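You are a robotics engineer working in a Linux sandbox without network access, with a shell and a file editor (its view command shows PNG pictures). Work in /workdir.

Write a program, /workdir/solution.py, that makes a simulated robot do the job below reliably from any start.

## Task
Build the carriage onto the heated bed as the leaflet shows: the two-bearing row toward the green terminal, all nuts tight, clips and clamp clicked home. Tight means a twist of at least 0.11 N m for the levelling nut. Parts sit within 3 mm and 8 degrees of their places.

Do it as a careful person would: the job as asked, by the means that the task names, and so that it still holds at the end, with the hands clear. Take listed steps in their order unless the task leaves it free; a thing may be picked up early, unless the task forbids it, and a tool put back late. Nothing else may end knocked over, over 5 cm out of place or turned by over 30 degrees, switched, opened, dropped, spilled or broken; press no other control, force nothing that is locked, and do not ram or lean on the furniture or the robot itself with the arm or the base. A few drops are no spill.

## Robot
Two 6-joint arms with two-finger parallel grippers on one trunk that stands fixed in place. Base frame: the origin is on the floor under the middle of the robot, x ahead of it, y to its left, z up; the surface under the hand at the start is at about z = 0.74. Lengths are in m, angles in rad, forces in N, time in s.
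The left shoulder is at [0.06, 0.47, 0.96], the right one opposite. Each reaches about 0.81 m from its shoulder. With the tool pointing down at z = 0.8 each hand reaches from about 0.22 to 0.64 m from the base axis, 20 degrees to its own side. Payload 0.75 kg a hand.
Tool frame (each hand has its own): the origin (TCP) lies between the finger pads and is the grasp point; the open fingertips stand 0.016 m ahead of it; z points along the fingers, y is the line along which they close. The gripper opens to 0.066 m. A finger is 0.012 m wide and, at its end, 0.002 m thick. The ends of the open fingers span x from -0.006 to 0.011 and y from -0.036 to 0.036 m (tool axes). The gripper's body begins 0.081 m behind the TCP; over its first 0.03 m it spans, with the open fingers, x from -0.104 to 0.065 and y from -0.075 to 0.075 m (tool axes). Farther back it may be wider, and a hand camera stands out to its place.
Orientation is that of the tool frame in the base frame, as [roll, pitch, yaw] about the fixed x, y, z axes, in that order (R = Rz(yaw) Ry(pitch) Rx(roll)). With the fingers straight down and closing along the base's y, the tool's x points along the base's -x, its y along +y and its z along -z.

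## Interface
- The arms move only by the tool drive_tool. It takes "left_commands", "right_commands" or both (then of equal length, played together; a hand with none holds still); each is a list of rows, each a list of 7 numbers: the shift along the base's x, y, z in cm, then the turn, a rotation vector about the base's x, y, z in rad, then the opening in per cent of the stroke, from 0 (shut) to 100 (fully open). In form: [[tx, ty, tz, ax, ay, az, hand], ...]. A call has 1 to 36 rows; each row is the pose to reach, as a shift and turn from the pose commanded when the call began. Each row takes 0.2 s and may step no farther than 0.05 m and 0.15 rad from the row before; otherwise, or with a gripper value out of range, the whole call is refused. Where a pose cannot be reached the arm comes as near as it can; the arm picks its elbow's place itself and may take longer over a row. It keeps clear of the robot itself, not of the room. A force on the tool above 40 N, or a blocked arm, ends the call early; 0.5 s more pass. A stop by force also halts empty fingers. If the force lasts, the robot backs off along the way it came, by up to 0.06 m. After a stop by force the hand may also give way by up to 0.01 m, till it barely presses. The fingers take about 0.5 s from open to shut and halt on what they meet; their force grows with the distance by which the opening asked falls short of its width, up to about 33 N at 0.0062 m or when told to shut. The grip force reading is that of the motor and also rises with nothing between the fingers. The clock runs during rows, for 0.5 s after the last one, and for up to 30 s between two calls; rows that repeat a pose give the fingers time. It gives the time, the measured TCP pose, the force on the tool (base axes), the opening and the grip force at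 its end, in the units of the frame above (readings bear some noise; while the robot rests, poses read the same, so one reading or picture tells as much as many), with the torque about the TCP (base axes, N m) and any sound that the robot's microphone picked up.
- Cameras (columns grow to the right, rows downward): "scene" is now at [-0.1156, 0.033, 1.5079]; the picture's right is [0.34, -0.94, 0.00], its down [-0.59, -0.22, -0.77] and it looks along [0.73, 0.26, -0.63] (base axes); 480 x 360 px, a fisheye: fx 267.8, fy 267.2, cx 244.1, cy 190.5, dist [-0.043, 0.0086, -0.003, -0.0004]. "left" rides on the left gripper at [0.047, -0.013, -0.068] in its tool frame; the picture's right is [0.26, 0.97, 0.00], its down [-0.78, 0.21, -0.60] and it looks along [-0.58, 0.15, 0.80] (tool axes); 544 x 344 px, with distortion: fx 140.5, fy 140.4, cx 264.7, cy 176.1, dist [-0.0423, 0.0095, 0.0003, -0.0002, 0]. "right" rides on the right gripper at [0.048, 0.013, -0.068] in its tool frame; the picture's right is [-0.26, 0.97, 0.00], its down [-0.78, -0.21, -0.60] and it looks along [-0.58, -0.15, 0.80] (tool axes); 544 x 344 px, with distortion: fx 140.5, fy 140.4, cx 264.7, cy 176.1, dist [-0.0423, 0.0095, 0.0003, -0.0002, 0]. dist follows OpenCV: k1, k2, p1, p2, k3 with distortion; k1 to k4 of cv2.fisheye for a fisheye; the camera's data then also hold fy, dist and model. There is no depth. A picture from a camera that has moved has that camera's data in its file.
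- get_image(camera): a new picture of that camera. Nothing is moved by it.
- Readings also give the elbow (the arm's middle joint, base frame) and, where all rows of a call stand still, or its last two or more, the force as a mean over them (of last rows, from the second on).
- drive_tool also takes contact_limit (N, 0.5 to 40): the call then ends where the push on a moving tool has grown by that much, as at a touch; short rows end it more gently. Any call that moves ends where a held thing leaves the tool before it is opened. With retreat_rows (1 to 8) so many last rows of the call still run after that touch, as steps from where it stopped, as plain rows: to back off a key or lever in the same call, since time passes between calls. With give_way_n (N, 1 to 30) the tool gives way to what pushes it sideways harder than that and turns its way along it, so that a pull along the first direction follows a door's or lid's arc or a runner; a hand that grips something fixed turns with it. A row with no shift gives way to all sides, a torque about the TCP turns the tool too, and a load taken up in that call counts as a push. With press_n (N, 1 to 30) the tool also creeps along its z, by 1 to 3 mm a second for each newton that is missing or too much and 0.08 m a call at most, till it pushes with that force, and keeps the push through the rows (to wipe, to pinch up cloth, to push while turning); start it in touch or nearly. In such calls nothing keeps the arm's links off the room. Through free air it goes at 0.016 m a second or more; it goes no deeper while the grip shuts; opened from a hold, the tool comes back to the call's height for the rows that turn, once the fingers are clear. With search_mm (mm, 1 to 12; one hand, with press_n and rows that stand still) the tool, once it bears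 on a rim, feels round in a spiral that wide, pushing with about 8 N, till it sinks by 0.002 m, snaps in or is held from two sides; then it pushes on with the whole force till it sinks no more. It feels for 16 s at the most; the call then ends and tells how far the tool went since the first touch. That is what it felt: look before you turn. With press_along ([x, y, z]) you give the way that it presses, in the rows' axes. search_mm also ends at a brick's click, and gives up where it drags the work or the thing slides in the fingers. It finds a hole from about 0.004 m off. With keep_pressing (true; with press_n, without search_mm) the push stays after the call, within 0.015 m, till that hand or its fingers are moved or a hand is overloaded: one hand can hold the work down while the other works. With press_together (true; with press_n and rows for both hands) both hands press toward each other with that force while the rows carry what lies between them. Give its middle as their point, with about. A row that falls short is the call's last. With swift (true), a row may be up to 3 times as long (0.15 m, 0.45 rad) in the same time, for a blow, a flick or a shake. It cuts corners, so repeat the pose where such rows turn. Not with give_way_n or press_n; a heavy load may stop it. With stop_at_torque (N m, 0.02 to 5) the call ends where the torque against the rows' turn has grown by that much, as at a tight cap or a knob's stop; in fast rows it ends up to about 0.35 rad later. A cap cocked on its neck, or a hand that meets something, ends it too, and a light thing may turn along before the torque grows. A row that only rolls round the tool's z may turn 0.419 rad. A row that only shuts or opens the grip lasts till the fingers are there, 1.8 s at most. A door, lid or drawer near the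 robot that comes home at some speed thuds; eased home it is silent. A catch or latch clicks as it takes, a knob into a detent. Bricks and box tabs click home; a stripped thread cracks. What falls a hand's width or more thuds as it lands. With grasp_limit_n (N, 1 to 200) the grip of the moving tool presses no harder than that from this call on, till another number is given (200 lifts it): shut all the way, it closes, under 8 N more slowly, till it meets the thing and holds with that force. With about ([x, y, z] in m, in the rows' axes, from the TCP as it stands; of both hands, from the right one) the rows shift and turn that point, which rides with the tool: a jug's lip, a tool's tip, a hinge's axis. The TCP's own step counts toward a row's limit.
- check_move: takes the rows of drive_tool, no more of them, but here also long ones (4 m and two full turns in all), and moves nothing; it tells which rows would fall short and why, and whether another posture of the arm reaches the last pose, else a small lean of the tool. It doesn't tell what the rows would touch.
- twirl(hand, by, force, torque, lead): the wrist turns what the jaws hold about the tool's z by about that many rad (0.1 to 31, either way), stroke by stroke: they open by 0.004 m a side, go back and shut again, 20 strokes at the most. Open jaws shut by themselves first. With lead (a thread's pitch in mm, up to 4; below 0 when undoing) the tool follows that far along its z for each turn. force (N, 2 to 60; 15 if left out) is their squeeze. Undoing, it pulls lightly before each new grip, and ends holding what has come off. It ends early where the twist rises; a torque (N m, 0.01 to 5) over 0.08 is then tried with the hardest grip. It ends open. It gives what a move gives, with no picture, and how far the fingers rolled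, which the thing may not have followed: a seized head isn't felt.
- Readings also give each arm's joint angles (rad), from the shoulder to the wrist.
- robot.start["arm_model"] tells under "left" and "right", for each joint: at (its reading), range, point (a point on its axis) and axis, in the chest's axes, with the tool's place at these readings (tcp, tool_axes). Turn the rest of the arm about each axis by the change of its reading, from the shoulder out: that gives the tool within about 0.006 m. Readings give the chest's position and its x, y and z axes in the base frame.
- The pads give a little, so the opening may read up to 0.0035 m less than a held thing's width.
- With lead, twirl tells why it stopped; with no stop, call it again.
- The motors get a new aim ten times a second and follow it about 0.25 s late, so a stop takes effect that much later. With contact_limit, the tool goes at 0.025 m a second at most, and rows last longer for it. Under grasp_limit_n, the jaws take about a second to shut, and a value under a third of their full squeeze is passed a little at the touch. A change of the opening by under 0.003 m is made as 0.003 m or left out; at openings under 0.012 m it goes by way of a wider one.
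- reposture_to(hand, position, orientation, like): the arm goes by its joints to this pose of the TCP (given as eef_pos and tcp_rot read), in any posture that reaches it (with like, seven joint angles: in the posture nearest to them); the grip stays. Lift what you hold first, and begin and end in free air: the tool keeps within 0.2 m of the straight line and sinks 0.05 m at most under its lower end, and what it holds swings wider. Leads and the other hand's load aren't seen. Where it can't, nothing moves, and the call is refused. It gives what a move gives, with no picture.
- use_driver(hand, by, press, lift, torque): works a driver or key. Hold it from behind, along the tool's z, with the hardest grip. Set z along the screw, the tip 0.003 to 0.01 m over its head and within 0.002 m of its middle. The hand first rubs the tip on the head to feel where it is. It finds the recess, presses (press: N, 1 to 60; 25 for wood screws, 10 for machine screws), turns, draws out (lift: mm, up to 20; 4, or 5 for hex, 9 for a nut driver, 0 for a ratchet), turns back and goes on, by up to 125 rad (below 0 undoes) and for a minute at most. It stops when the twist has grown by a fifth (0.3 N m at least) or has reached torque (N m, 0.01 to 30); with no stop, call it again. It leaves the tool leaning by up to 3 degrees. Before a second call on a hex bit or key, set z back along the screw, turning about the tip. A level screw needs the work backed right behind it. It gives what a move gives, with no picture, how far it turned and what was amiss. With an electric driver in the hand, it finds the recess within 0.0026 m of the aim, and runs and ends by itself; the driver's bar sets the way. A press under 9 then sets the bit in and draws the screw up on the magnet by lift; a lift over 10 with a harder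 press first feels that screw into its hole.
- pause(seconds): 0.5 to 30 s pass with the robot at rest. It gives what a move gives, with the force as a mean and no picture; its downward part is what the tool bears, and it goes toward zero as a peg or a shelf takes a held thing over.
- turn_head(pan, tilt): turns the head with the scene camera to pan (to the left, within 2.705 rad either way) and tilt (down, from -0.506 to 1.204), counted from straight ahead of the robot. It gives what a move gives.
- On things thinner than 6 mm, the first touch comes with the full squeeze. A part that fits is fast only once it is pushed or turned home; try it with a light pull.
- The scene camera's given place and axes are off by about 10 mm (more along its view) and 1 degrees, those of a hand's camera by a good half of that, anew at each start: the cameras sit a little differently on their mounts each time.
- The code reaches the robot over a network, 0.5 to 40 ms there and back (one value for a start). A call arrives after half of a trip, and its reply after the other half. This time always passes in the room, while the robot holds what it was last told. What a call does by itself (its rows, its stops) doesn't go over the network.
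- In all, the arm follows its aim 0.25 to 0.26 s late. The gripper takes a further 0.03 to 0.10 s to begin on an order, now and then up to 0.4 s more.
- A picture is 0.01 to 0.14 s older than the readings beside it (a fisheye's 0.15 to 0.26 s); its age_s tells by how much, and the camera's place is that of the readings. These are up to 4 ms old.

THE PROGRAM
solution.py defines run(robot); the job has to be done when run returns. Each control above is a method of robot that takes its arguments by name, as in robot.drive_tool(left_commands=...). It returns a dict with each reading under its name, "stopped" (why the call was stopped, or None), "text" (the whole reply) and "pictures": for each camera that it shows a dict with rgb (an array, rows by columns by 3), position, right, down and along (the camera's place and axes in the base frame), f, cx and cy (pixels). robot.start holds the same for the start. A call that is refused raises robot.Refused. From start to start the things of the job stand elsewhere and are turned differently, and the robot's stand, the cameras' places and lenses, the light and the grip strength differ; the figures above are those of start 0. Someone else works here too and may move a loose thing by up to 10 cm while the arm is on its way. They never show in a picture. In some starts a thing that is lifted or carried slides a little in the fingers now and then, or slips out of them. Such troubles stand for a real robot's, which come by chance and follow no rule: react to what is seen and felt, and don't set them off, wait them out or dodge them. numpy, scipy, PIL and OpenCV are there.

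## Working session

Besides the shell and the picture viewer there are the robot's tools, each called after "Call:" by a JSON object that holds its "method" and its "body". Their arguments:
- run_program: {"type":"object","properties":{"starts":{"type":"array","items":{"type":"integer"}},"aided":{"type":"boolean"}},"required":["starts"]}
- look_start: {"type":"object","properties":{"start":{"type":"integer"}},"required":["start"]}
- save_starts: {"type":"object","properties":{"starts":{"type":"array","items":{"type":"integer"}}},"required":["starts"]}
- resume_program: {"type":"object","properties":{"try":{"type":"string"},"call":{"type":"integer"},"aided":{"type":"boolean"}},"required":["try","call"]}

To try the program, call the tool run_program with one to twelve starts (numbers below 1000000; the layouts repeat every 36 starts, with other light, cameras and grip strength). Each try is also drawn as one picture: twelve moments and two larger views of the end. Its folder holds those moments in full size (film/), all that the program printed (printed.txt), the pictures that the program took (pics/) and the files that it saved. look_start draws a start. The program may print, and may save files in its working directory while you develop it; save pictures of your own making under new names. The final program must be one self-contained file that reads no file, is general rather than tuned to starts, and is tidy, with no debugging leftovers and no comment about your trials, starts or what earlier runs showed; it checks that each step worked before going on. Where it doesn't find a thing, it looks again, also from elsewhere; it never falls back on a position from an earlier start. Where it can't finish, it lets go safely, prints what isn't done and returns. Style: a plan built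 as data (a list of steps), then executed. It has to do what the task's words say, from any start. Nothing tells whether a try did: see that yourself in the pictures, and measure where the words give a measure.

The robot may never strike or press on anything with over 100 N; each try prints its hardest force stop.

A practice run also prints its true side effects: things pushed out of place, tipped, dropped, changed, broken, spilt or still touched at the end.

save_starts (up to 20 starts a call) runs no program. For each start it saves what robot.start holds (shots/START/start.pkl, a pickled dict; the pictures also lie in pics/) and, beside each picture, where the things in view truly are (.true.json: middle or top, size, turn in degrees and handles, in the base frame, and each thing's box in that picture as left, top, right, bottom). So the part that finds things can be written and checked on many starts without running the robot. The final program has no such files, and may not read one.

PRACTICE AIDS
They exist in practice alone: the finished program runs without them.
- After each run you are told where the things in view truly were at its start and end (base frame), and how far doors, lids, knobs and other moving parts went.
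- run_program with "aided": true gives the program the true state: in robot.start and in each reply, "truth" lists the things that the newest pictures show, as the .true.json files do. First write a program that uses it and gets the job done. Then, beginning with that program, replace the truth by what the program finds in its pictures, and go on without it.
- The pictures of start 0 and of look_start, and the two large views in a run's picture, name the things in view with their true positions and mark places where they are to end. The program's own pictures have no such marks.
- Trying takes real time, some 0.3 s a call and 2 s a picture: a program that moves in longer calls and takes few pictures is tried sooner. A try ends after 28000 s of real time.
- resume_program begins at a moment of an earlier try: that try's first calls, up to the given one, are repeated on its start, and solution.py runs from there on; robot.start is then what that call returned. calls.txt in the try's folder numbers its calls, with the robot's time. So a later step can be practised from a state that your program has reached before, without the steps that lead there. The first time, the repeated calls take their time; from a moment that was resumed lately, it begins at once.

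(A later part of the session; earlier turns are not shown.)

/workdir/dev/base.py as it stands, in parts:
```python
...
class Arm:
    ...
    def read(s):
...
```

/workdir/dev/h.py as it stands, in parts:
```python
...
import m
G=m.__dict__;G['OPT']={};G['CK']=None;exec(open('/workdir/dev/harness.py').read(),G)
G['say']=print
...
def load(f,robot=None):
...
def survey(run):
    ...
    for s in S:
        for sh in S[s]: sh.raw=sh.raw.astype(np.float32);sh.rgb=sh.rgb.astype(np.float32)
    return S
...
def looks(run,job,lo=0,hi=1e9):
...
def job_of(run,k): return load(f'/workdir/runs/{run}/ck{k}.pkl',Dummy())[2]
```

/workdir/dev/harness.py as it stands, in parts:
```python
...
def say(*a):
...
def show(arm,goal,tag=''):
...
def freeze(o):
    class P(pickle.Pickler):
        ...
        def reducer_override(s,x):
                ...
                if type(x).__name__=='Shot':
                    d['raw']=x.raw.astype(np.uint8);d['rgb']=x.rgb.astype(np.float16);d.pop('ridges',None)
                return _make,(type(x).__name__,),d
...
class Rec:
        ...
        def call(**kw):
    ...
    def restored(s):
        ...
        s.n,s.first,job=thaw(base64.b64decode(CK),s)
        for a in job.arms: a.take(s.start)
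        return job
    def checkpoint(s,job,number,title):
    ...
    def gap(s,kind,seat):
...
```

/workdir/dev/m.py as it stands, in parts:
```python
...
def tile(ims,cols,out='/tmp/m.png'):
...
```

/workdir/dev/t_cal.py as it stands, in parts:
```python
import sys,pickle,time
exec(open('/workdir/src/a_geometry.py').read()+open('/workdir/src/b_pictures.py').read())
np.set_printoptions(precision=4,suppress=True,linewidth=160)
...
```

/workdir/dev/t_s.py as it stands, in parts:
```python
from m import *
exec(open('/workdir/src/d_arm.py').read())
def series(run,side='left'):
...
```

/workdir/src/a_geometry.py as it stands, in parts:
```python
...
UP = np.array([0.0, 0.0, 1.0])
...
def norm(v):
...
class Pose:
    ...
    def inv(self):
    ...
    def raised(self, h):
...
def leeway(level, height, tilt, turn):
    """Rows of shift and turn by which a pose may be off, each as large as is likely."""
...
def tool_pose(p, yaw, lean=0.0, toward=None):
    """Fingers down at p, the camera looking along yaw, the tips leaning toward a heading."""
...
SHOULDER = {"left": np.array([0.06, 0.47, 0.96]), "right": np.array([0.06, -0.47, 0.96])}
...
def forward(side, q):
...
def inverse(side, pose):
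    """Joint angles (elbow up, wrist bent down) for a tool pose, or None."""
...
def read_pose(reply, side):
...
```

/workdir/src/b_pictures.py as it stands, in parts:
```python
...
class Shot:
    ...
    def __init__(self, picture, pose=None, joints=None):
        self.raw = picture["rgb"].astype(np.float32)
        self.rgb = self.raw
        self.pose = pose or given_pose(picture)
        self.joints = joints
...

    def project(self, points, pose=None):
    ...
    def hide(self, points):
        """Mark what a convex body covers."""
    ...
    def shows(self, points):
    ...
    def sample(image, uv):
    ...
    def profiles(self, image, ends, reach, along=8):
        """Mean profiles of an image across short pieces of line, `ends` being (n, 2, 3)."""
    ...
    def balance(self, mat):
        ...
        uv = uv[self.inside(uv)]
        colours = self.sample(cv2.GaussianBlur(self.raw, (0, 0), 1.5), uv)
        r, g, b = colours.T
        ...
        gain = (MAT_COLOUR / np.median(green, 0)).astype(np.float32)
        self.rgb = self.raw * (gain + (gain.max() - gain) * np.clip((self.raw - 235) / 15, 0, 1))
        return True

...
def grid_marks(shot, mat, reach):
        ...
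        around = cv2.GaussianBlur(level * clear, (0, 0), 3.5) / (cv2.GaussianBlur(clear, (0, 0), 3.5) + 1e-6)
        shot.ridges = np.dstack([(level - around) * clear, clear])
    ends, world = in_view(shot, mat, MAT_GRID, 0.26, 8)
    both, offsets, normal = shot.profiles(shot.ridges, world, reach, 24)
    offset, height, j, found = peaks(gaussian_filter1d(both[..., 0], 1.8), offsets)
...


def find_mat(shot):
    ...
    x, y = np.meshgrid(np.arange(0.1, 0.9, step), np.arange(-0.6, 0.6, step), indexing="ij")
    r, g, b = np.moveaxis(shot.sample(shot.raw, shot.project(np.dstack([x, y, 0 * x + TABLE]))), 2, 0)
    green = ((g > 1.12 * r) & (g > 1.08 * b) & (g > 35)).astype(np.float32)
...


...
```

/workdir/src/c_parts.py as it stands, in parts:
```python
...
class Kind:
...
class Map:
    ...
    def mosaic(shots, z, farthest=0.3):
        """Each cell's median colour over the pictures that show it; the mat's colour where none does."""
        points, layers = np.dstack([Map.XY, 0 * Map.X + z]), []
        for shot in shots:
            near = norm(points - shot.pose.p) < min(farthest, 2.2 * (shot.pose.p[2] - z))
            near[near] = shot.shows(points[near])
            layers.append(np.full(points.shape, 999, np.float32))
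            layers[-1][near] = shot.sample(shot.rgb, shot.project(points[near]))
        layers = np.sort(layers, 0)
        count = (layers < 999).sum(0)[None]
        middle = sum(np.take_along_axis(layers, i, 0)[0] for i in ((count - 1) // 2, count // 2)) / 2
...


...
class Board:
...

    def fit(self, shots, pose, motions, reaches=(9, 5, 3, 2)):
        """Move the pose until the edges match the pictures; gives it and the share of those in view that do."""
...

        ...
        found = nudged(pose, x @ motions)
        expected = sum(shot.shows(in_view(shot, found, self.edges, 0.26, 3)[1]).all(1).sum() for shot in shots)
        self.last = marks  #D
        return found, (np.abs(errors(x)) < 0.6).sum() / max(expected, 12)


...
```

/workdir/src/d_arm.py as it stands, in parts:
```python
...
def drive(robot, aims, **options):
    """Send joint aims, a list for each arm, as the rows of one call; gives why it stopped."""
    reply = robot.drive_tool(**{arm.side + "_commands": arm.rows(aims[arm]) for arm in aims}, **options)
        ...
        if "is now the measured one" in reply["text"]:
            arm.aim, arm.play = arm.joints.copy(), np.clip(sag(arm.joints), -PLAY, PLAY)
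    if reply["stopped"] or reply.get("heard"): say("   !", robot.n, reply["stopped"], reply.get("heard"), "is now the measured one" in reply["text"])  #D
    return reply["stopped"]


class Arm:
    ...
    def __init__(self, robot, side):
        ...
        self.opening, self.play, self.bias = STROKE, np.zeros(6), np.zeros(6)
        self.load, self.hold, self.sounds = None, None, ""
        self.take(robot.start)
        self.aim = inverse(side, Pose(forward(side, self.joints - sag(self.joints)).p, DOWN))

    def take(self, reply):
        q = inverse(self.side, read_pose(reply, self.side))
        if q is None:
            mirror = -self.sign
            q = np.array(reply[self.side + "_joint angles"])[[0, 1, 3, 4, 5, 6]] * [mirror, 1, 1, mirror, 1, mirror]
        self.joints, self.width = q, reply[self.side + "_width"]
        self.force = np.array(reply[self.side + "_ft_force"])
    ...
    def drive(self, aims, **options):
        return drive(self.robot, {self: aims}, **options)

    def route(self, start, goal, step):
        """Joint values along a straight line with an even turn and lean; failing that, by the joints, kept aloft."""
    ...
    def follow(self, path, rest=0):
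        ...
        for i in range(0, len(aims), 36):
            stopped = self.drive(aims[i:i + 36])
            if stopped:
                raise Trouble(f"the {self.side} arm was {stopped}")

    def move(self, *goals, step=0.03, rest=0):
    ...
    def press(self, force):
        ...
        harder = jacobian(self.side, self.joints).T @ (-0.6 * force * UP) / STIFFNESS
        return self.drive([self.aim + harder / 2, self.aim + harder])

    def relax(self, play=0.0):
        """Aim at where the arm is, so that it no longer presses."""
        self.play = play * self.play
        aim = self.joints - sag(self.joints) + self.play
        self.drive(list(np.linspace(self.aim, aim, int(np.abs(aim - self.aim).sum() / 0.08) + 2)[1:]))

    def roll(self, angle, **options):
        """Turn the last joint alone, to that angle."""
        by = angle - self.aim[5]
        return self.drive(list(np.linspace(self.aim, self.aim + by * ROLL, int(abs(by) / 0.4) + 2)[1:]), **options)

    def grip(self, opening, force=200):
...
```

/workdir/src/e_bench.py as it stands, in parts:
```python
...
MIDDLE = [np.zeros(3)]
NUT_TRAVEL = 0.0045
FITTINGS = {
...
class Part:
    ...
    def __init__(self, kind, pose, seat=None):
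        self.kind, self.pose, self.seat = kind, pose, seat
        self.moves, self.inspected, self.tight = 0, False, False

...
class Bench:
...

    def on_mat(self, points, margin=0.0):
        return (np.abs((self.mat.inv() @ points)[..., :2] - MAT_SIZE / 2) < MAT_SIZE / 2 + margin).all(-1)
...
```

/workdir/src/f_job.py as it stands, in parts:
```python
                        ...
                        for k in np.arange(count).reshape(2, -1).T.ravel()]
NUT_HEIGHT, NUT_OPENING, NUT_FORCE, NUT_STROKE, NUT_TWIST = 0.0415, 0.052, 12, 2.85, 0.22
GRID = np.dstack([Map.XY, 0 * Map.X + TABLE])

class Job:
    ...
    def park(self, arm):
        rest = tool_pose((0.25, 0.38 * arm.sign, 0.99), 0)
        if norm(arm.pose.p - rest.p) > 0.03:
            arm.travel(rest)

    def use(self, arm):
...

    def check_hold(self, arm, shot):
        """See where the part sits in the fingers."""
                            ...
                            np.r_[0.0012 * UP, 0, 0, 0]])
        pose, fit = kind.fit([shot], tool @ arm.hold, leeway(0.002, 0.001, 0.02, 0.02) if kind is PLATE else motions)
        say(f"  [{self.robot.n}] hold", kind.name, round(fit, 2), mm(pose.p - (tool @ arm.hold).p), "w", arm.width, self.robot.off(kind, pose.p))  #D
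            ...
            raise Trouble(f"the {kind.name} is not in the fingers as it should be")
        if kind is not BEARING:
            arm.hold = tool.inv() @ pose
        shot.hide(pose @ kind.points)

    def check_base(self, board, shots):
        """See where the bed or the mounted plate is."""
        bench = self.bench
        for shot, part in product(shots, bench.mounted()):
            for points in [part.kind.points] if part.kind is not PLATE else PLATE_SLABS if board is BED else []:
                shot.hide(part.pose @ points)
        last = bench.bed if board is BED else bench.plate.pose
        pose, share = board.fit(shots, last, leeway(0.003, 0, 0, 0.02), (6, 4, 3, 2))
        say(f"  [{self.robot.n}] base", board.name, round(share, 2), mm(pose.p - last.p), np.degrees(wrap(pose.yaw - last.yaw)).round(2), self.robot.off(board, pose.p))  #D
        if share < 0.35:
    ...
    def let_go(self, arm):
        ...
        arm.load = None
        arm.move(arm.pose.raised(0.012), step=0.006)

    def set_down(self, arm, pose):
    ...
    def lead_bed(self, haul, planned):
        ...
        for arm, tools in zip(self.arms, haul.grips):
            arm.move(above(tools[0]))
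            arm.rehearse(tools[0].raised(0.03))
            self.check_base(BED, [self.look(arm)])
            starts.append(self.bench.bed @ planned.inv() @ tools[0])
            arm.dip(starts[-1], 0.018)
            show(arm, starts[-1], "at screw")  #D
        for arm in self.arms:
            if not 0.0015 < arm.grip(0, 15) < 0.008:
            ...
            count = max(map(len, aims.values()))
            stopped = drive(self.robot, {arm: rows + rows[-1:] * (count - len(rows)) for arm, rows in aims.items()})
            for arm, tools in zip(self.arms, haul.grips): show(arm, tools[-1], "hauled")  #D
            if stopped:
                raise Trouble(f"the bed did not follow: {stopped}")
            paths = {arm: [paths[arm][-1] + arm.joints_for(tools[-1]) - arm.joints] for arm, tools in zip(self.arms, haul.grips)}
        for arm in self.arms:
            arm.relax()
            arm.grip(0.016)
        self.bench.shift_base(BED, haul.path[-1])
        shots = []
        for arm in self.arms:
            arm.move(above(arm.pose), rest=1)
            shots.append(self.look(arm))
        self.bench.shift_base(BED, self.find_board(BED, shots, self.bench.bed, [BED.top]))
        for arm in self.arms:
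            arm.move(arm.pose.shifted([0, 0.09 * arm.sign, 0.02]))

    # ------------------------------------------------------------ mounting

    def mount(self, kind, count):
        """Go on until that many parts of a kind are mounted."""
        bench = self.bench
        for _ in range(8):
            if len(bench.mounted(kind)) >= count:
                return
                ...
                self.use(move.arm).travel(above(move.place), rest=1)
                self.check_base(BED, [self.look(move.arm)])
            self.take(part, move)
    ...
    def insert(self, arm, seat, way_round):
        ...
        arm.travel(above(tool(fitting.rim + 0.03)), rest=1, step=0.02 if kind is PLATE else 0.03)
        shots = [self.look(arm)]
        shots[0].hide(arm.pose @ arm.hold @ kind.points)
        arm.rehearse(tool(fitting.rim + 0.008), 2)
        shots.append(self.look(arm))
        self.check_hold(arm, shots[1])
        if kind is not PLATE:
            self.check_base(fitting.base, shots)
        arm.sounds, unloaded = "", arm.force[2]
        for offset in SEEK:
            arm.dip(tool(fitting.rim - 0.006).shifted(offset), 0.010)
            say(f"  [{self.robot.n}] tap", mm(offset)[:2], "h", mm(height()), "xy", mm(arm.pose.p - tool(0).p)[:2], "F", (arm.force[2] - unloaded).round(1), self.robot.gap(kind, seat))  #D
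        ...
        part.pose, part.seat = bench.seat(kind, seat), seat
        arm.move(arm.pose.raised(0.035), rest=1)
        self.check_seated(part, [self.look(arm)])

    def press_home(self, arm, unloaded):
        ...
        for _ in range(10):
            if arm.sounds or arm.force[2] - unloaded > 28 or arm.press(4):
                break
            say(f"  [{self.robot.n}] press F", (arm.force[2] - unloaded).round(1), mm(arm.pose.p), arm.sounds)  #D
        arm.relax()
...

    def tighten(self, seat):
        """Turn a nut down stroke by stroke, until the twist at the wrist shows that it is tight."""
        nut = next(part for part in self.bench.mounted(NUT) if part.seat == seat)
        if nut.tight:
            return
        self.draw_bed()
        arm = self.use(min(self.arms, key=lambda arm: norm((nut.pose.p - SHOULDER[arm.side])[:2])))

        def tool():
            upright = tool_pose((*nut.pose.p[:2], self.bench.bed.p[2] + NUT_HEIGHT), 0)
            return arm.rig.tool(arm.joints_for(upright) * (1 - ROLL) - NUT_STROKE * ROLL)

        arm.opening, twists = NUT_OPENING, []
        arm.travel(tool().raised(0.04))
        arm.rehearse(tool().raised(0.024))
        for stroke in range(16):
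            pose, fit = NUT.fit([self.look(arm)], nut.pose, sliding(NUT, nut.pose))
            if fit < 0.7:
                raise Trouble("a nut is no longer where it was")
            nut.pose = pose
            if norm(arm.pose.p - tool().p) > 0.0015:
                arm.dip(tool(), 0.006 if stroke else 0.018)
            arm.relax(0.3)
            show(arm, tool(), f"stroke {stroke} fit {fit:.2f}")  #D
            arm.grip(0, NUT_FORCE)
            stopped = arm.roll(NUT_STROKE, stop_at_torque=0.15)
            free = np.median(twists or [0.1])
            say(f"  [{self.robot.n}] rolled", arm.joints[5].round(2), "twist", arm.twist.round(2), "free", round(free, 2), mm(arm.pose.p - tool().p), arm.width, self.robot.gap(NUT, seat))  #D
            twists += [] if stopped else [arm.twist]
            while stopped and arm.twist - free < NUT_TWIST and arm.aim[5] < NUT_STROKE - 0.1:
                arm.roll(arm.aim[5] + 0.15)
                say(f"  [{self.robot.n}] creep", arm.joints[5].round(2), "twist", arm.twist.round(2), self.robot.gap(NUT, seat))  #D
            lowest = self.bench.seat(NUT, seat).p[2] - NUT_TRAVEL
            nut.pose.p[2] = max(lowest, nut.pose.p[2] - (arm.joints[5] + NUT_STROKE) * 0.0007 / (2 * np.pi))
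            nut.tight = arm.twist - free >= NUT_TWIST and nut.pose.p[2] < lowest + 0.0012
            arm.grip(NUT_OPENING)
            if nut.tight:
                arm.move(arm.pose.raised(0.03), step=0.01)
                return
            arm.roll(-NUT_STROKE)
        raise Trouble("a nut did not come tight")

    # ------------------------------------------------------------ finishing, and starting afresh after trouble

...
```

```bash
cd /workdir; grep -n "reposture" -r dev/*.py | cut -c1-330; cat tl.py dev/m.py; grep -n "clamp" runs/033_start13/say.txt | cut -c1-200 | head; grep -n -A3 "take clamp" runs/033_start13/say.txt | cut -c1-200 | head -20
```

```text
dev/x2.py:8:        r=robot.reposture_to(hand='left',position=T.p.tolist(),orientation=Rotation.from_matrix(T.R).as_euler('xyz').tolist())
import json,sys,glob
def things(s):
    out={}
    for c in ['scene','left','right']:
        for t in json.load(open(f'shots/{s}/pics/000_{c}.true.json'))['things']:
            out[(t['name'],tuple(t['centre']))]=t
    return sorted(out.values(),key=lambda t:t['name'])
if __name__=='__main__':
    for s in sys.argv[1:]:
        print('start',s)
        for t in things(s):
            print('  ',{k:v for k,v in t.items() if k!='box'})
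import sys,pickle,os
import glob
for _f in sorted(glob.glob('/workdir/src/*.py')): exec(compile(open(_f).read(),_f,'exec'))
np.set_printoptions(precision=4,suppress=True,linewidth=160)
def shots005():
    f='/tmp/s005.pkl'
    if not os.path.exists(f):
        import t_cal
        d,P,rigs,shots,mat,share,cov,m0=t_cal.load('005_start0',0)
        out={s:[(e[5],sh.pose.p,sh.pose.R,sh.joints) for e,sh in zip([e for e in P if e[1]==s],shots[s])] for s in shots}
        pickle.dump((out,(mat.p,mat.R)),open(f,'wb'))
    out,m=pickle.load(open(f,'rb'));mat=Pose(*m)
    S={s:[Shot(p,Pose(a,b),q) for p,a,b,q in out[s]] for s in out}
    for s in S:
        for sh in S[s]: sh.balance(mat)
    return S,mat
def ortho(shot,frame,x0,x1,y0,y1,res,z=0,grid=10,gain=1.0,gamma=1.0):
    """mm; picture right = frame x, up = frame y"""
    xs=np.arange(x0,x1,res);ys=np.arange(y1,y0,-res)
    X,Y=np.meshgrid(xs,ys);P=frame@(np.dstack([X,Y,0*X+z])/1000)
    uv=shot.project(P).astype(np.float32)
    im=cv2.remap(shot.rgb,uv[...,0],uv[...,1],cv2.INTER_CUBIC)
    im=(np.clip(im*gain/255,0,1)**gamma*255).astype(np.uint8).copy()
    if grid:
        for g in np.arange(np.ceil(x0/grid)*grid,x1,grid):
            c=int(round((g-x0)/res)); cv2.line(im,(c,0),(c,6),(255,255,0)); cv2.putText(im,'%d'%g,(c-8,17),0,0.33,(255,255,0))
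            for h in np.arange(np.ceil(y0/grid)*grid,y1,grid): im[min(int(round((y1-h)/res)),len(im)-1),min(c,im.shape[1]-1)]=(255,0,255)
        for h in np.arange(np.ceil(y0/grid)*grid,y1,grid):
            r=int(round((y1-h)/res)); cv2.line(im,(0,r),(6,r),(255,255,0)); cv2.putText(im,'%d'%h,(8,r+4),0,0.33,(255,255,0))
    return im
def tile(ims,cols,out='/tmp/m.png'):
    h=max(i.shape[0] for i in ims);w=max(i.shape[1] for i in ims)
    ims=[cv2.copyMakeBorder(np.clip(i,0,255).astype(np.uint8),0,h-i.shape[0]+2,0,w-i.shape[1]+2,0) for i in ims]
    while len(ims)%cols: ims.append(np.zeros_like(ims[0]))
    cv2.imwrite(out,np.vstack([np.hstack(ims[i:i+cols]) for i in range(0,len(ims),cols)])[...,::-1])
def virtual(shot,target,half,px=400,gain=1.0,gamma=1.0,lines=(),up=UP):
    """perspective view from the shot's camera centred on target; half = half width at the target, m"""
    d=np.array(target)-shot.pose.p;r=norm(d);z=d/r;x=np.cross(z,up);x/=norm(x);y=np.cross(z,x)
    a=np.linspace(-half,half,px);X,Y=np.meshgrid(a,a)
    P=np.array(target)+X[...,None]*x+Y[...,None]*y
    uv=shot.project(P).astype(np.float32)
    im=cv2.remap(shot.rgb,uv[...,0],uv[...,1],cv2.INTER_CUBIC)
    im=(np.clip(im*gain/255,0,1)**gamma*255).astype(np.uint8).copy()
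    for L,col in lines:
        c=(np.asarray(L)-shot.pose.p)@np.stack([x,y,z],1);n=(c[...,:2]/c[...,2:]*r+half)/(2*half)*(px-1)
        for e in n: cv2.polylines(im,[np.round(e*16).astype(np.int32)],False,col,1,cv2.LINE_AA,4)
    return im
def box_edges(lo,hi):
    import itertools
    c=np.array(list(itertools.product(*zip(lo,hi))),float)
    return np.array([(a,b) for a,b in itertools.combinations(c,2) if (a!=b).sum()==1])
def from_run(run,ck):
    """calibrated shots of a recorded run: {call: Shot}"""
    n,st,extra=pickle.load(open(ck if '/' in ck else f'/workdir/runs/{run}/{ck}','rb'))
    rigs={}
    for s,d in st.items():
        r=Calibration.__new__(Calibration);r.side=s;r.nominal=Pose(*d['nom']);r.set(d['x']);rigs[s]=r
    start,log=pickle.load(open(f'/workdir/runs/{run}/rec.pkl','rb'))
    last=start;S={};mat=flat(*extra['mat']) if 'mat' in extra else None
    for n,name,kw,r,t in log:
        if 'left_eef_pos' in r: last=r
        if name=='get_image' and kw['camera']!='scene':
            s=kw['camera'];q=inverse(s,read_pose(last,s));sh=Shot(r['pictures'][s],rigs[s].camera(q),q);sh.side=s;sh.tool=rigs[s].tool(q);sh.truth=r.get('truth');sh.width=last[s+'_width']
            if mat: sh.balance(mat)
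            for sg in(-1,1): sh.hide(sh.tool@finger(sh.width,sg))
            S[n]=sh
    return S,rigs,mat,log
9:stock clamp 1 [(0.93, 371.7, -4.2, '')]
30:[116] take clamp left [371.7  -4.2 746. ] 0.9 leans 0.0 0.0
32:TROUBLE [119] draw the bed within reach: a clamp is no longer where it was
39:stock clamp 1 [(0.94, 371.6, -4.6, 'T[4 3 0]t90')]
42:[192] take clamp left [371.6  -4.6 746. ] 0.9 leans 0.0 0.0
44:TROUBLE [195] draw the bed within reach: a clamp is no longer where it was
51:stock clamp 1 [(0.91, 371.7, -4.5, 'T[4 3 0]t90')]
54:[266] take clamp left [371.7  -4.5 746. ] 0.9 leans -0.0 -0.0
56:TROUBLE [269] draw the bed within reach: a clamp is no longer where it was
63:stock clamp 1 [(0.87, 372.1, -4.5, '')]
30:[116] take clamp left [371.7  -4.2 746. ] 0.9 leans 0.0 0.0
31-  [119] hover 0.49 [-0.4 -0.2  0. ] T[5 2 0]t90
32-TROUBLE [119] draw the bed within reach: a clamp is no longer where it was
33-board again bed [-0.1 -0.   0. ] 0.95
--
42:[192] take clamp left [371.6  -4.6 746. ] 0.9 leans 0.0 0.0
43-  [195] hover 0.4 [-0.2 -0.4  0. ] T[5 3 0]t90
44-TROUBLE [195] draw the bed within reach: a clamp is no longer where it was
45-board again bed [-0.1 -0.   0. ] 0.95
--
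54:[266] take clamp left [371.7  -4.5 746. ] 0.9 leans -0.0 -0.0
55-  [269] hover 0.55 [ 0.3 -0.6  0. ] T[4 3 0]t90
56-TROUBLE [269] draw the bed within reach: a clamp is no longer where it was
57-board again bed [0.1 0.1 0. ] 0.96
--
66:[342] take clamp left [372.1  -4.5 746. ] 0.9 leans -0.0 -0.0
67-  [345] hover 0.57 [-0.5 -0.9  0. ] T[4 3 0]t90
68-TROUBLE [345] draw the bed within reach: a clamp is no longer where it was
69-END call 354 t 572 real 672
```

```bash
cd /workdir/dev; cat > t_c13.py <<'E'
from h import *
j=job_of('033_start13',1);L=looks('033_start13',j,119,119);sh=L[119]
c=j.bench.loose(CLAMP)[0]
w=Window(CLAMP,sh,c.pose,0.7,0.003)
x,y=w.corner;W,H=w.size
print(w.corner,w.size,w.shown,w.energy,w.agreement(c.pose))
up=lambda a:cv2.resize(np.clip(a,0,255).astype(np.uint8),None,fx=8,fy=8,interpolation=0)
g=lambda a:np.dstack([a]*3)
d=CLAMP.draw(sh,c.pose,w.corner,w.size)
tile([up(sh.rgb[y:y+H,x:x+W]),up(sh.raw[y:y+H,x:x+W]),up(g(w.image[...,0]*2+60)),up(g(w.used[...,0]*255)),up(g(d[...,0]*255)),up(g(sh.hidden[y:y+H,x:x+W]*255))],3)
print(sh.rgb[y+H//2,x:x+W].round()[::3]);print(sh.raw[y+H//2,x:x+W][::3].T)
E
python3 t_c13.py
```

```text
[245 110] [47 40] 1.0 806059.9 0.46842170272512157
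[[ 59.  86.  62.]
 [ 57.  80.  59.]
 [ 65.  71.  24.]
 [272. 205.  61.]
 [283. 203.  52.]
 [288. 210.  55.]
 [288. 212.  54.]
 [288. 210.  51.]
 [287. 207.  46.]
 [287. 210.  46.]
 [288. 211.  49.]
 [288. 212.  49.]
 [288. 213.  49.]
 [272. 217.  80.]
 [ 64.  84.  50.]
 [ 66.  95.  70.]]
[[ 68.  65.  75. 248. 250. 255. 255. 255. 254. 254. 255. 255. 255. 248.  74.  76.]
 [ 80.  74.  66. 190. 188. 194. 196. 194. 192. 194. 195. 196. 197. 201.  78.  88.]
 [ 55.  52.  21.  54.  46.  49.  48.  45.  41.  41.  43.  43.  43.  71.  44.  62.]]
```

View /tmp/m.png

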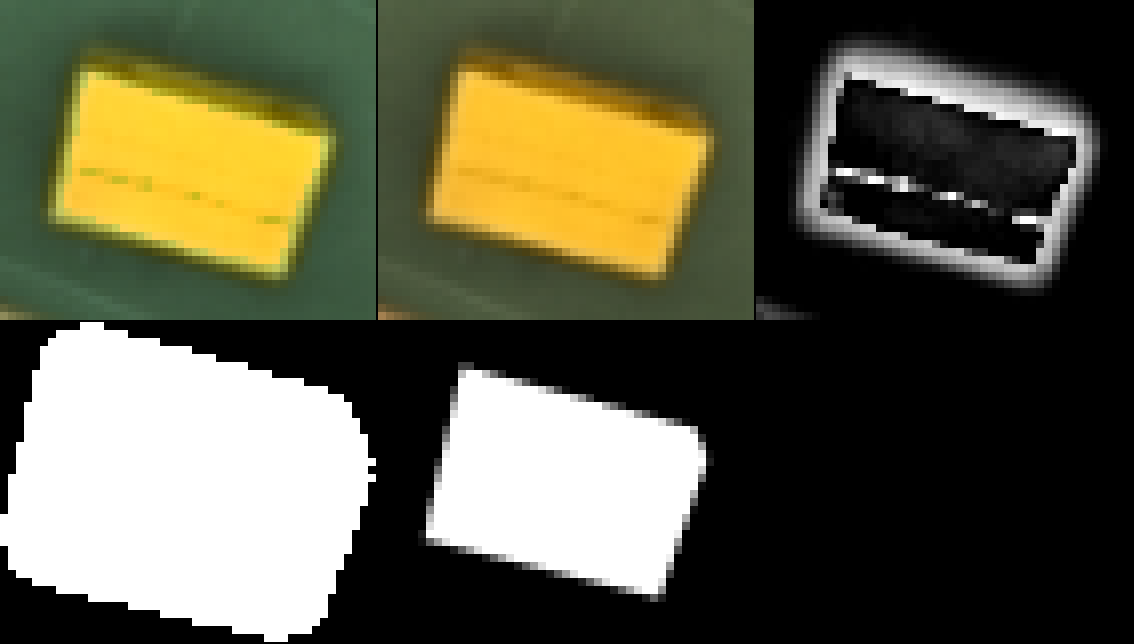

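```bash
cd /workdir; cp -r src src_bak1; python3 - <<'E'
import re
def sub(f,a,b,n=1):
    s=open(f).read(); assert s.count(a)>=1,(f,a); assert n==0 or s.count(a)==n,(f,a,s.count(a)); open(f,'w').write(s.replace(a,b))
B='src/b_pictures.py'
sub(B,'''        self.raw = picture["rgb"].astype(np.float32)
        self.rgb = self.raw
''','''        self.raw = np.asarray(picture["rgb"], np.uint8)
        self.rgb = self.raw.astype(np.float32)
''')
sub(B,"colours = self.sample(cv2.GaussianBlur(self.raw, (0, 0), 1.5), uv)","raw = self.raw.astype(np.float32)\n        colours = self.sample(cv2.GaussianBlur(raw, (0, 0), 1.5), uv)")
sub(B,"        self.rgb = self.raw * (gain + (gain.max() - gain) * np.clip((self.raw - 235) / 15, 0, 1))\n",
"        glare = np.clip((raw - 235) / 15, 0, 1) * (raw.min(2, keepdims=True) > 90)\n        self.rgb = raw * (gain + (gain.max() - gain) * glare)\n")
sub(B,"shot.sample(shot.raw, shot.project(np.dstack","shot.sample(shot.rgb, shot.project(np.dstack")
sub(B,"shot.ridges = np.dstack([(level - around) * clear, clear])","shot.ridges = np.dstack([(level - around) * clear, clear]).astype(np.float16)")
sub(B,"shot.profiles(shot.ridges, world, reach, 24)","shot.profiles(shot.ridges.astype(np.float32), world, reach, 24)")
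C='src/c_parts.py'
sub(C,'''        points, layers = np.dstack([Map.XY, 0 * Map.X + z]), []
        for shot in shots:
            near = norm(points - shot.pose.p) < min(farthest, 2.2 * (shot.pose.p[2] - z))
            near[near] = shot.shows(points[near])
            layers.append(np.full(points.shape, 999, np.float32))
            layers[-1][near] = shot.sample(shot.rgb, shot.project(points[near]))
        layers = np.sort(layers, 0)
''','''        points = np.dstack([Map.XY, 0 * Map.X + z])
        layers = np.full((len(shots), *points.shape), 999, np.int16)
        for shot, layer in zip(shots, layers):
            near = norm(points - shot.pose.p) < min(farthest, 2.2 * (shot.pose.p[2] - z))
            near[near] = shot.shows(points[near])
            layer[near] = shot.sample(shot.rgb, shot.project(points[near])).round()
        layers.sort(0)
''')
sub(C,'''    def fit(self, shots, pose, motions, reaches=(9, 5, 3, 2)):''','''    def shown(self, shots, pose):
        """How many pieces of its edges the pictures show, along its x and along its y."""
        counts = np.zeros(2)
        for shot in shots:
            ends, world = in_view(shot, pose, self.edges, 0.26, 3)
            counts += (ends[:, 0, :2] != ends[:, 1, :2])[shot.shows(world).all(1)].sum(0)
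        return counts

    def fit(self, shots, pose, motions, reaches=(9, 5, 3, 2)):''')
sub(C,'''        expected = sum(shot.shows(in_view(shot, found, self.edges, 0.26, 3)[1]).all(1).sum() for shot in shots)
''','')
sub(C,"/ max(expected, 12)","/ max(self.shown(shots, found).sum(), 12)")
D='src/d_arm.py'
sub(D,'''            arm.aim, arm.play = arm.joints.copy(), np.clip(sag(arm.joints), -PLAY, PLAY)
''','''            arm.aim, arm.play, arm.adrift = arm.joints.copy(), np.clip(sag(arm.joints), -PLAY, PLAY), True
''')
sub(D,'''        self.load, self.hold, self.sounds = None, None, ""
''','''        self.load, self.hold, self.sounds, self.adrift = None, None, "", True
''')
sub(D,'''        q = inverse(self.side, read_pose(reply, self.side))
        if q is None:
            mirror = -self.sign
            q = np.array(reply[self.side + "_joint angles"])[[0, 1, 3, 4, 5, 6]] * [mirror, 1, 1, mirror, 1, mirror]
''','''        self.posture = list(reply[self.side + "_joint angles"])
        q = inverse(self.side, read_pose(reply, self.side))
        if q is None:
            mirror = -self.sign
            q = np.array(self.posture)[[0, 1, 3, 4, 5, 6]] * [mirror, 1, 1, mirror, 1, mirror]
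''')
sub(D,'''    def route(self, start, goal, step):''','''    def anchor(self):
        """Rows count from the pose last commanded, which a stop leaves unknown: command one outright."""
        pose = forward(self.side, self.aim)
        angles = Rotation.from_matrix(pose.R).as_euler("xyz")
        self.take(self.robot.reposture_to(hand=self.side, position=pose.p.tolist(), orientation=angles.tolist(),
                                          like=self.posture))
        self.adrift = False

    def route(self, start, goal, step):''')
sub(D,'''        """Aim at where the arm is, so that it no longer presses."""
''','''        """Aim at where the arm is, so that it no longer presses."""
        if self.adrift:
            return
''')
sub(D,'''    def roll(self, angle, **options):
        """Turn the last joint alone, to that angle."""
        by = angle - self.aim[5]
        return self.drive(list(np.linspace(self.aim, self.aim + by * ROLL, int(abs(by) / 0.4) + 2)[1:]), **options)
''','''    def roll(self, angle, **options):
        """Turn the last joint alone, to that angle."""
        by = angle - self.aim[5]
        self.drive(list(np.linspace(self.aim, self.aim + by * ROLL, int(abs(by) / 0.41) + 2)[1:]), **options)
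''')
sub(D,'''    return reply["stopped"]
''','''    if reply["stopped"]:
        raise Trouble(reply["stopped"])
''')
sub(D,'''as the rows of one call; gives why it stopped."""''','''as the rows of one call."""''')
sub(D,"        return drive(self.robot, {self: aims}, **options)","        drive(self.robot, {self: aims}, **options)")
sub(D,'''            stopped = self.drive(aims[i:i + 36])
            if stopped:
                raise Trouble(f"the {self.side} arm was {stopped}")
''','''            self.drive(aims[i:i + 36])
''')
sub(D,"        return self.drive([self.aim + harder / 2, self.aim + harder])","        self.drive([self.aim + harder / 2, self.aim + harder])")
E='src/e_bench.py'
sub(E,"self.moves, self.inspected, self.tight = 0, False, False","self.moves, self.inspected = 0, False\n        self.turned, self.tight = 0.0, False")
F='src/f_job.py'
sub(F,'''NUT_HEIGHT, NUT_OPENING, NUT_FORCE, NUT_STROKE, NUT_TWIST = 0.0415, 0.052, 12, 2.85, 0.22
''','''NUT_OPENING, NUT_STROKE, NUT_PITCH = 0.056, 2.85, 0.0007
NUT_FREE_TURN = 32                                           # rad that a nut runs at least before it bears
NUT_SNUG, NUT_TIGHT = 0.19, 0.27                             # N m as read, the wrist's own friction included
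''')
sub(F,'''        if norm(arm.pose.p - rest.p) > 0.03:
            arm.travel(rest)
''','''        if arm.adrift or norm(arm.pose.p - rest.p) > 0.03:
            arm.travel(rest)
            arm.anchor()
''')
sub(F,'''    def check_base(self, board, shots):
        """See where the bed or the mounted plate is."""
        bench = self.bench
        for shot, part in product(shots, bench.mounted()):
            for points in [part.kind.points] if part.kind is not PLATE else PLATE_SLABS if board is BED else []:
                shot.hide(part.pose @ points)
        last = bench.bed if board is BED else bench.plate.pose
        pose, share = board.fit(shots, last, leeway(0.003, 0, 0, 0.02), (6, 4, 3, 2))
        say(f"  [{self.robot.n}] base", board.name, round(share, 2), mm''','''    def check_base(self, arm, board):
        """See where the bed or the mounted plate is, rolling the hand round until enough of its edges show."""
        bench, shots, start = self.bench, [], arm.joints
        last = bench.bed if board is BED else bench.plate.pose
        covers = [part.pose @ part.kind.points for part in bench.mounted() if part.kind is not PLATE]
        covers += [bench.plate.pose @ points for points in PLATE_SLABS if board is BED and bench.mounted(PLATE)]
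        for roll in (0, 1.2, 2.4):
            if roll:
                arm.follow([start - np.sign(start[5]) * roll * ROLL], rest=1)
            shots.append(self.look(arm))
            for points in covers + ([arm.pose @ arm.hold @ arm.load.kind.points] if arm.load else []):
                shots[-1].hide(points)
            if board.shown(shots, last).min() >= 8 and board.shown(shots, last).sum() >= 22:
                break
        if roll:
            arm.follow([start])
        pose, share = board.fit(shots, last, leeway(0.003, 0, 0, 0.02), (6, 4, 3, 2))
        say(f"  [{self.robot.n}] base", board.name, roll, board.shown(shots, last), round(share, 2), mm''')
sub(F,'''        if kind is not BEARING:
            arm.hold = tool.inv() @ pose
        shot.hide(pose @ kind.points)
''','''        if kind is not BEARING:
            arm.hold = tool.inv() @ pose
''')
sub(F,"    def check_hold(self, arm, shot):","    def check_hold(self, arm):")
sub(F,"pose, fit = kind.fit([shot], tool @ arm.hold, leeway(0.002, 0.001, 0.02, 0.02) if kind is PLATE else motions)","motions = leeway(0.002, 0.001, 0.02, 0.02) if kind is PLATE else motions\n        pose, fit = kind.fit([self.look(arm)], tool @ arm.hold, motions)")
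sub(F,'''        arm.move(arm.pose.raised(0.012), step=0.006)
''','''        arm.follow(arm.route(arm.pose, arm.pose.raised(0.012), 0.006)
                   + arm.route(arm.pose.raised(0.012), arm.pose.raised(0.045), 0.02), rest=1)
''')
sub(F,'''            arm.move(above(tools[0]))
            arm.rehearse(tools[0].raised(0.03))
            self.check_base(BED, [self.look(arm)])
            starts.append(self.bench.bed @ planned.inv() @ tools[0])
            arm.dip(starts[-1], 0.018)
            show(arm, starts[-1], "at screw")  #D
''','''            arm.move(above(tools[0]), rest=1)
            self.check_base(arm, BED)
            starts.append(self.bench.bed @ planned.inv() @ tools[0])
            arm.rehearse(starts[-1].raised(0.03))
            arm.dip(starts[-1], 0.018)
            show(arm, starts[-1], "at screw")  #D
            if norm(arm.pose.p - starts[-1].p) > 0.008:
                raise Trouble("the fingers did not get down beside a screw of the bed")
''')
sub(F,"            stopped = drive(self.robot, {arm: rows","            drive(self.robot, {arm: rows")
sub(F,'''            if stopped:
                raise Trouble(f"the bed did not follow: {stopped}")
''','')
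sub(F,"                self.check_base(BED, [self.look(move.arm)])","                self.check_base(move.arm, BED)")
sub(F,'''        shots = [self.look(arm)]
        shots[0].hide(arm.pose @ arm.hold @ kind.points)
        arm.rehearse(tool(fitting.rim + 0.008), 2)
        shots.append(self.look(arm))
        self.check_hold(arm, shots[1])
        if kind is not PLATE:
            self.check_base(fitting.base, shots)
''','''        if kind is not PLATE:
            self.check_base(arm, fitting.base)
        self.check_hold(arm)
        arm.rehearse(tool(fitting.rim + 0.008), 2)
''')
sub(F,'''        arm.move(arm.pose.raised(0.035), rest=1)
        self.check_seated''','''        self.check_seated''')
sub(F,'''            if arm.sounds or arm.force[2] - unloaded > 28 or arm.press(4):
                break
''','''            if arm.sounds or arm.force[2] - unloaded > 28:
                break
            arm.press(4)
''')
s=open(F).read()
a=s.index("    def tighten(self, seat):");b=s.index("    # ------------------------------------------------------------ finishing")
s=s[:a]+'''    def tighten(self, seat):
        """Turn a nut down stroke by stroke, until the twist at the wrist shows that it is tight."""
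        bench = self.bench
        nut = next(part for part in bench.mounted(NUT) if part.seat == seat)
        if nut.tight:
            return
        arm = self.use(min(self.arms, key=lambda arm: norm((nut.pose.p - SHOULDER[arm.side])[:2])))

        def tool():
            point = nut.pose.p + 0.013 * UP
            for lean in (0, 0.025, 0.05, 0.075):
                pose = tool_pose(point, arm.outward(point), lean)
                if arm.slack(pose.raised(0.05)) > 0.06:
                    return arm.rig.tool(arm.joints_for(pose) * (1 - ROLL) - NUT_STROKE * ROLL)
            raise Trouble("a nut is out of reach")

        arm.opening = NUT_OPENING
        arm.travel(tool().raised(0.045), rest=1)
        self.check_base(arm, BED)
        bench.reseat()
        arm.rehearse(tool().raised(0.026))
        for stroke in range(12):
            pose, fit = NUT.fit([self.look(arm)], nut.pose, sliding(NUT, nut.pose))
            if fit < 0.7:
                raise Trouble("a nut is no longer where it was")
            nut.pose = pose
            for _ in range(2):
                if norm(arm.pose.p - tool().p) > 0.0025:
                    arm.dip(tool(), 0.006 if stroke else 0.018)
            arm.relax(0.3)
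            show(arm, tool(), f"stroke {stroke} fit {fit:.2f}")  #D
            if norm(arm.pose.p - tool().p) > 0.006 or abs(arm.grip(0) - 0.038) > 0.003:
                raise Trouble("the grip on a nut failed")
            self.turn_nut(arm, nut)
            nut.pose.p[2] = bench.seat(NUT, seat).p[2] - nut.sunk
            if nut.tight:
                return self.let_go(arm)
            arm.grip(NUT_OPENING)
            arm.roll(-NUT_STROKE)
        raise Trouble("a nut did not come tight")

    def turn_nut(self, arm, nut):
        """One stroke: in one go while the nut surely runs free, else in steps that end once it is tight."""
        twists = [0.0]
        while arm.aim[5] < NUT_STROKE - 0.01 and not nut.tight:
            step = 0.15 if twists[-1] > NUT_SNUG else max(0.4, NUT_FREE_TURN - nut.turned)
            angle, before = min(NUT_STROKE, arm.aim[5] + step), arm.joints[5]
            nut.turned += angle - arm.aim[5]
            arm.roll(angle, **({"stop_at_torque": 0.25} if step > 1 else {}))
            say(f"  [{self.robot.n}] turned {nut.turned:.1f} twist {arm.twist:.2f}", arm.width, self.robot.gap(NUT, nut.seat), self.robot.near("bed", np.zeros(3))["yaw"] if self.robot.truth else "")  #D
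            if arm.width < 0.034:
                raise Trouble("a nut slipped from the fingers")
            twists.append(arm.twist)
            nut.tight = len(twists) > 2 and (min(twists[-2:]) > NUT_TIGHT or min(twists[-7:]) > NUT_SNUG)

'''+s[b:]
s=s.replace("angle, before = min(NUT_STROKE, arm.aim[5] + step), arm.joints[5]","angle = min(NUT_STROKE, arm.aim[5] + step)")
s=s.replace('''            arm.relax()
            if arm.load and arm.width > 0.002:
                self.put_back(arm)
            elif arm.opening < arm.width or arm.opening == 0:
                self.let_go(arm)
            arm.load = None
            arm.move(above(arm.pose))
        for arm in self.arms:
            self.park(arm)

    def put_back(self, arm):
        self.set_down(arm, arm.load.pose)
''','''            arm.relax()
            if arm.load and arm.width < 0.002:
                arm.load = None
            if arm.opening == 0 and not arm.load:
                self.let_go(arm)
            arm.move(above(arm.pose), step=0.015)
        for arm in self.arms:
            arm.adrift = True
            self.park(arm)
        for arm in self.arms:
            if arm.load:
                self.put_back(arm)
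                self.park(arm)

    def put_back(self, arm):
        part = arm.load
        self.set_down(arm, part.pose)
''')
open(F,'w').write(s)
sub(E,'''        self.turned, self.tight = 0.0, False
''','''        self.turned, self.tight = 0.0, False

    @property
    def sunk(self):
        """How far a nut has gone down its screw."""
        return min(NUT_TRAVEL, self.turned * NUT_PITCH / (2 * np.pi))
''')
sub(E,"NUT_TRAVEL = 0.0045","NUT_TRAVEL, NUT_PITCH = 0.0048, 0.0007")
sub(F,"NUT_OPENING, NUT_STROKE, NUT_PITCH = 0.056, 2.85, 0.0007","NUT_OPENING, NUT_STROKE = 0.056, 2.85")
sub(E,'''    def on_mat(self''','''    def reseat(self):
        """Note that all that is mounted sits on its seat."""
        for part in sorted(self.mounted(), key=lambda part: part.kind is not PLATE):
            part.pose = self.seat(part.kind, part.seat).raised(-part.sunk)

    def on_mat(self''')
E
sed -i "s/d\['raw'\]=x.raw.astype(np.uint8);/ /" dev/harness.py; sed -i "s/^\( *\) d\['rgb'\]=x.rgb/\1d['rgb']=x.rgb/" dev/harness.py; sed -i 's/sh.raw=sh.raw.astype(np.float32);//' dev/h.py
python3 - <<'E'
s=open('/workdir/dev/harness.py').read()
s=s.replace("        for a in job.arms: a.take(s.start)\n","        for a in job.arms: a.take(s.start); a.__dict__.setdefault('adrift',False)\n        for p in job.bench.parts: p.__dict__.setdefault('turned',0.0)\n")
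open('/workdir/dev/harness.py','w').write(s)
E
grep -n "rgb'\]" dev/harness.py; cat dev/t_stock.py; python3 build.py ck=runs/033_start4/ck11.pkl strict=1 && echo ok
```

```text
24:                    d['rgb']=x.rgb.astype(np.float16);d.pop('ridges',None)
from h import *
import time,re
for run in sys.argv[1:]:
    st=int(run.split('start')[1]);os.chdir('/workdir')
    S=survey(run);l=[l for l in open(f'/workdir/runs/{run}/say.txt') if l.startswith('mat')][0]
    v=[float(x) for x in re.findall(r'-?\d+\.\d*',l)]
    j=Job.__new__(Job);j.robot=Dummy(tl.things(st%36));j.bench=Bench(flat(v[0],v[1],v[3]));t=time.time()
    print(run);j.take_stock(sum(S.values(),[]));print(time.time()-t)
ok
```

```bash
cd /workdir; python3 - <<'E'
F='src/f_job.py'
s=open(F).read()
s=s.replace('''            step = 0.15 if twists[-1] > NUT_SNUG else max(0.4, NUT_FREE_TURN - nut.turned)
''','''            step = 0.15 if twists[-1] > NUT_SNUG else 0.4 if nut.stiff else max(0.4, NUT_FREE_TURN - nut.turned)
''')
s=s.replace('''            nut.turned += angle - arm.aim[5]
            arm.roll(angle, **({"stop_at_torque": 0.25} if step > 1 else {}))
''','''            nut.turned, nut.stiff = nut.turned + angle - arm.aim[5], True
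            arm.roll(angle, **({"stop_at_torque": 0.25} if step > 1 else {}))
            nut.stiff = step < 1 or arm.twist > NUT_SNUG
''')
open(F,'w').write(s)
E='src/e_bench.py'
s=open(E).read()
s=s.replace("self.turned, self.tight = 0.0, False","self.turned, self.stiff, self.tight = 0.0, False, False")
open(E,'w').write(s)
s=open('/workdir/dev/harness.py').read()
s=s.replace("p.__dict__.setdefault('turned',0.0)","p.__dict__.setdefault('turned',0.0);p.__dict__.setdefault('stiff',False)")
open('/workdir/dev/harness.py','w').write(s)
E
python3 build.py ck=runs/033_start4/ck11.pkl strict=1 && echo ok; cd dev; /usr/bin/time -v python3 t_stock.py 033_start13 033_start0 2>&1 | grep -E "stock|board|Maximum|^[0-9]" | cut -c1-250
```

```text
ok
```

Call:
{"method": "resume_program", "body": {"try": "033_start4", "call": 334, "aided": true}}

```text
start 4: the program ran to its end; ended at 698 s after 78 calls; force stops 0; side effects: none; picture: runs/037_start4/film.png
truly, at the start (base frame, m): heated bed middle [0.54, 0.065, 0.76], turned -90.0 degrees; carriage plate middle [0.543, 0.295, 0.762], turned -90.0 degrees; silicone spacer middle [0.395, 0.361, 0.749], turned 141.0 degrees; silicone spacer middle [0.457, 0.185, 0.749], turned -7.0 degrees; silicone spacer middle [0.369, -0.006, 0.749], turned -137.0 degrees; silicone spacer middle [0.422, 0.157, 0.749], turned 166.0 degrees; linear bearing middle [0.342, -0.133, 0.752], turned -146.0 degrees; linear bearing middle [0.375, -0.11, 0.752], turned -146.0 degrees; linear bearing middle [0.408, -0.088, 0.752], turned -146.0 degrees; levelling nut middle [0.341, 0.127, 0.748], turned 5.0 degrees; levelling nut middle [0.615, -0.244, 0.748], turned -165.0 degrees; levelling nut middle [0.349, -0.216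, 0.748], turned 95.0 degrees; levelling nut middle [0.525, -0.16, 0.748], turned -97.0 degrees; bearing clip middle [0.315, 0.247, 0.747], turned 36.0 degrees; bearing clip middle [0.378, 0.244, 0.747], turned -41.0 degrees; bearing clip middle [0.357, 0.055, 0.747], turned -132.0 degrees
truly, at the end (base frame, m): heated bed middle [0.371, 0.127, 0.76], turned -91.0 degrees; carriage plate middle [0.371, 0.127, 0.77], turned -91.0 degrees; silicone spacer middle [0.303, 0.199, 0.753], turned 96.0 degrees; silicone spacer middle [0.443, 0.196, 0.753], turned 8.0 degrees; silicone spacer middle [0.299, 0.059, 0.753], turned -23.0 degrees; silicone spacer middle [0.44, 0.056, 0.753], turned 19.0 degrees; linear bearing middle [0.342, -0.133, 0.752], turned -146.0 degrees; linear bearing middle [0.375, -0.11, 0.752], turned -146.0 degrees; linear bearing middle [0.408, -0.088, 0.752], turned -146.0 degrees; levelling nut middle [0.443, 0.196, 0.779], turned 28.0 degrees; levelling nut middle [0.303, 0.199, 0.774], turned -81.0 degrees; levelling nut middle [0.44, 0.056, 0.779], turned -107.0 degrees; levelling nut middle [0.3, 0.059, 0.779], turned -73.0 degrees; bearing clip middle [0.315, 0.247, 0.747], turned 36.0 degrees; bearing clip middle [0.375, 0.279, 0.747], turned 61.0 degrees; bearing clip middle [0.492, -0.085, 0.747], turned -149.0 degrees
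tighten nut 3: the bed is no longer where it was
```

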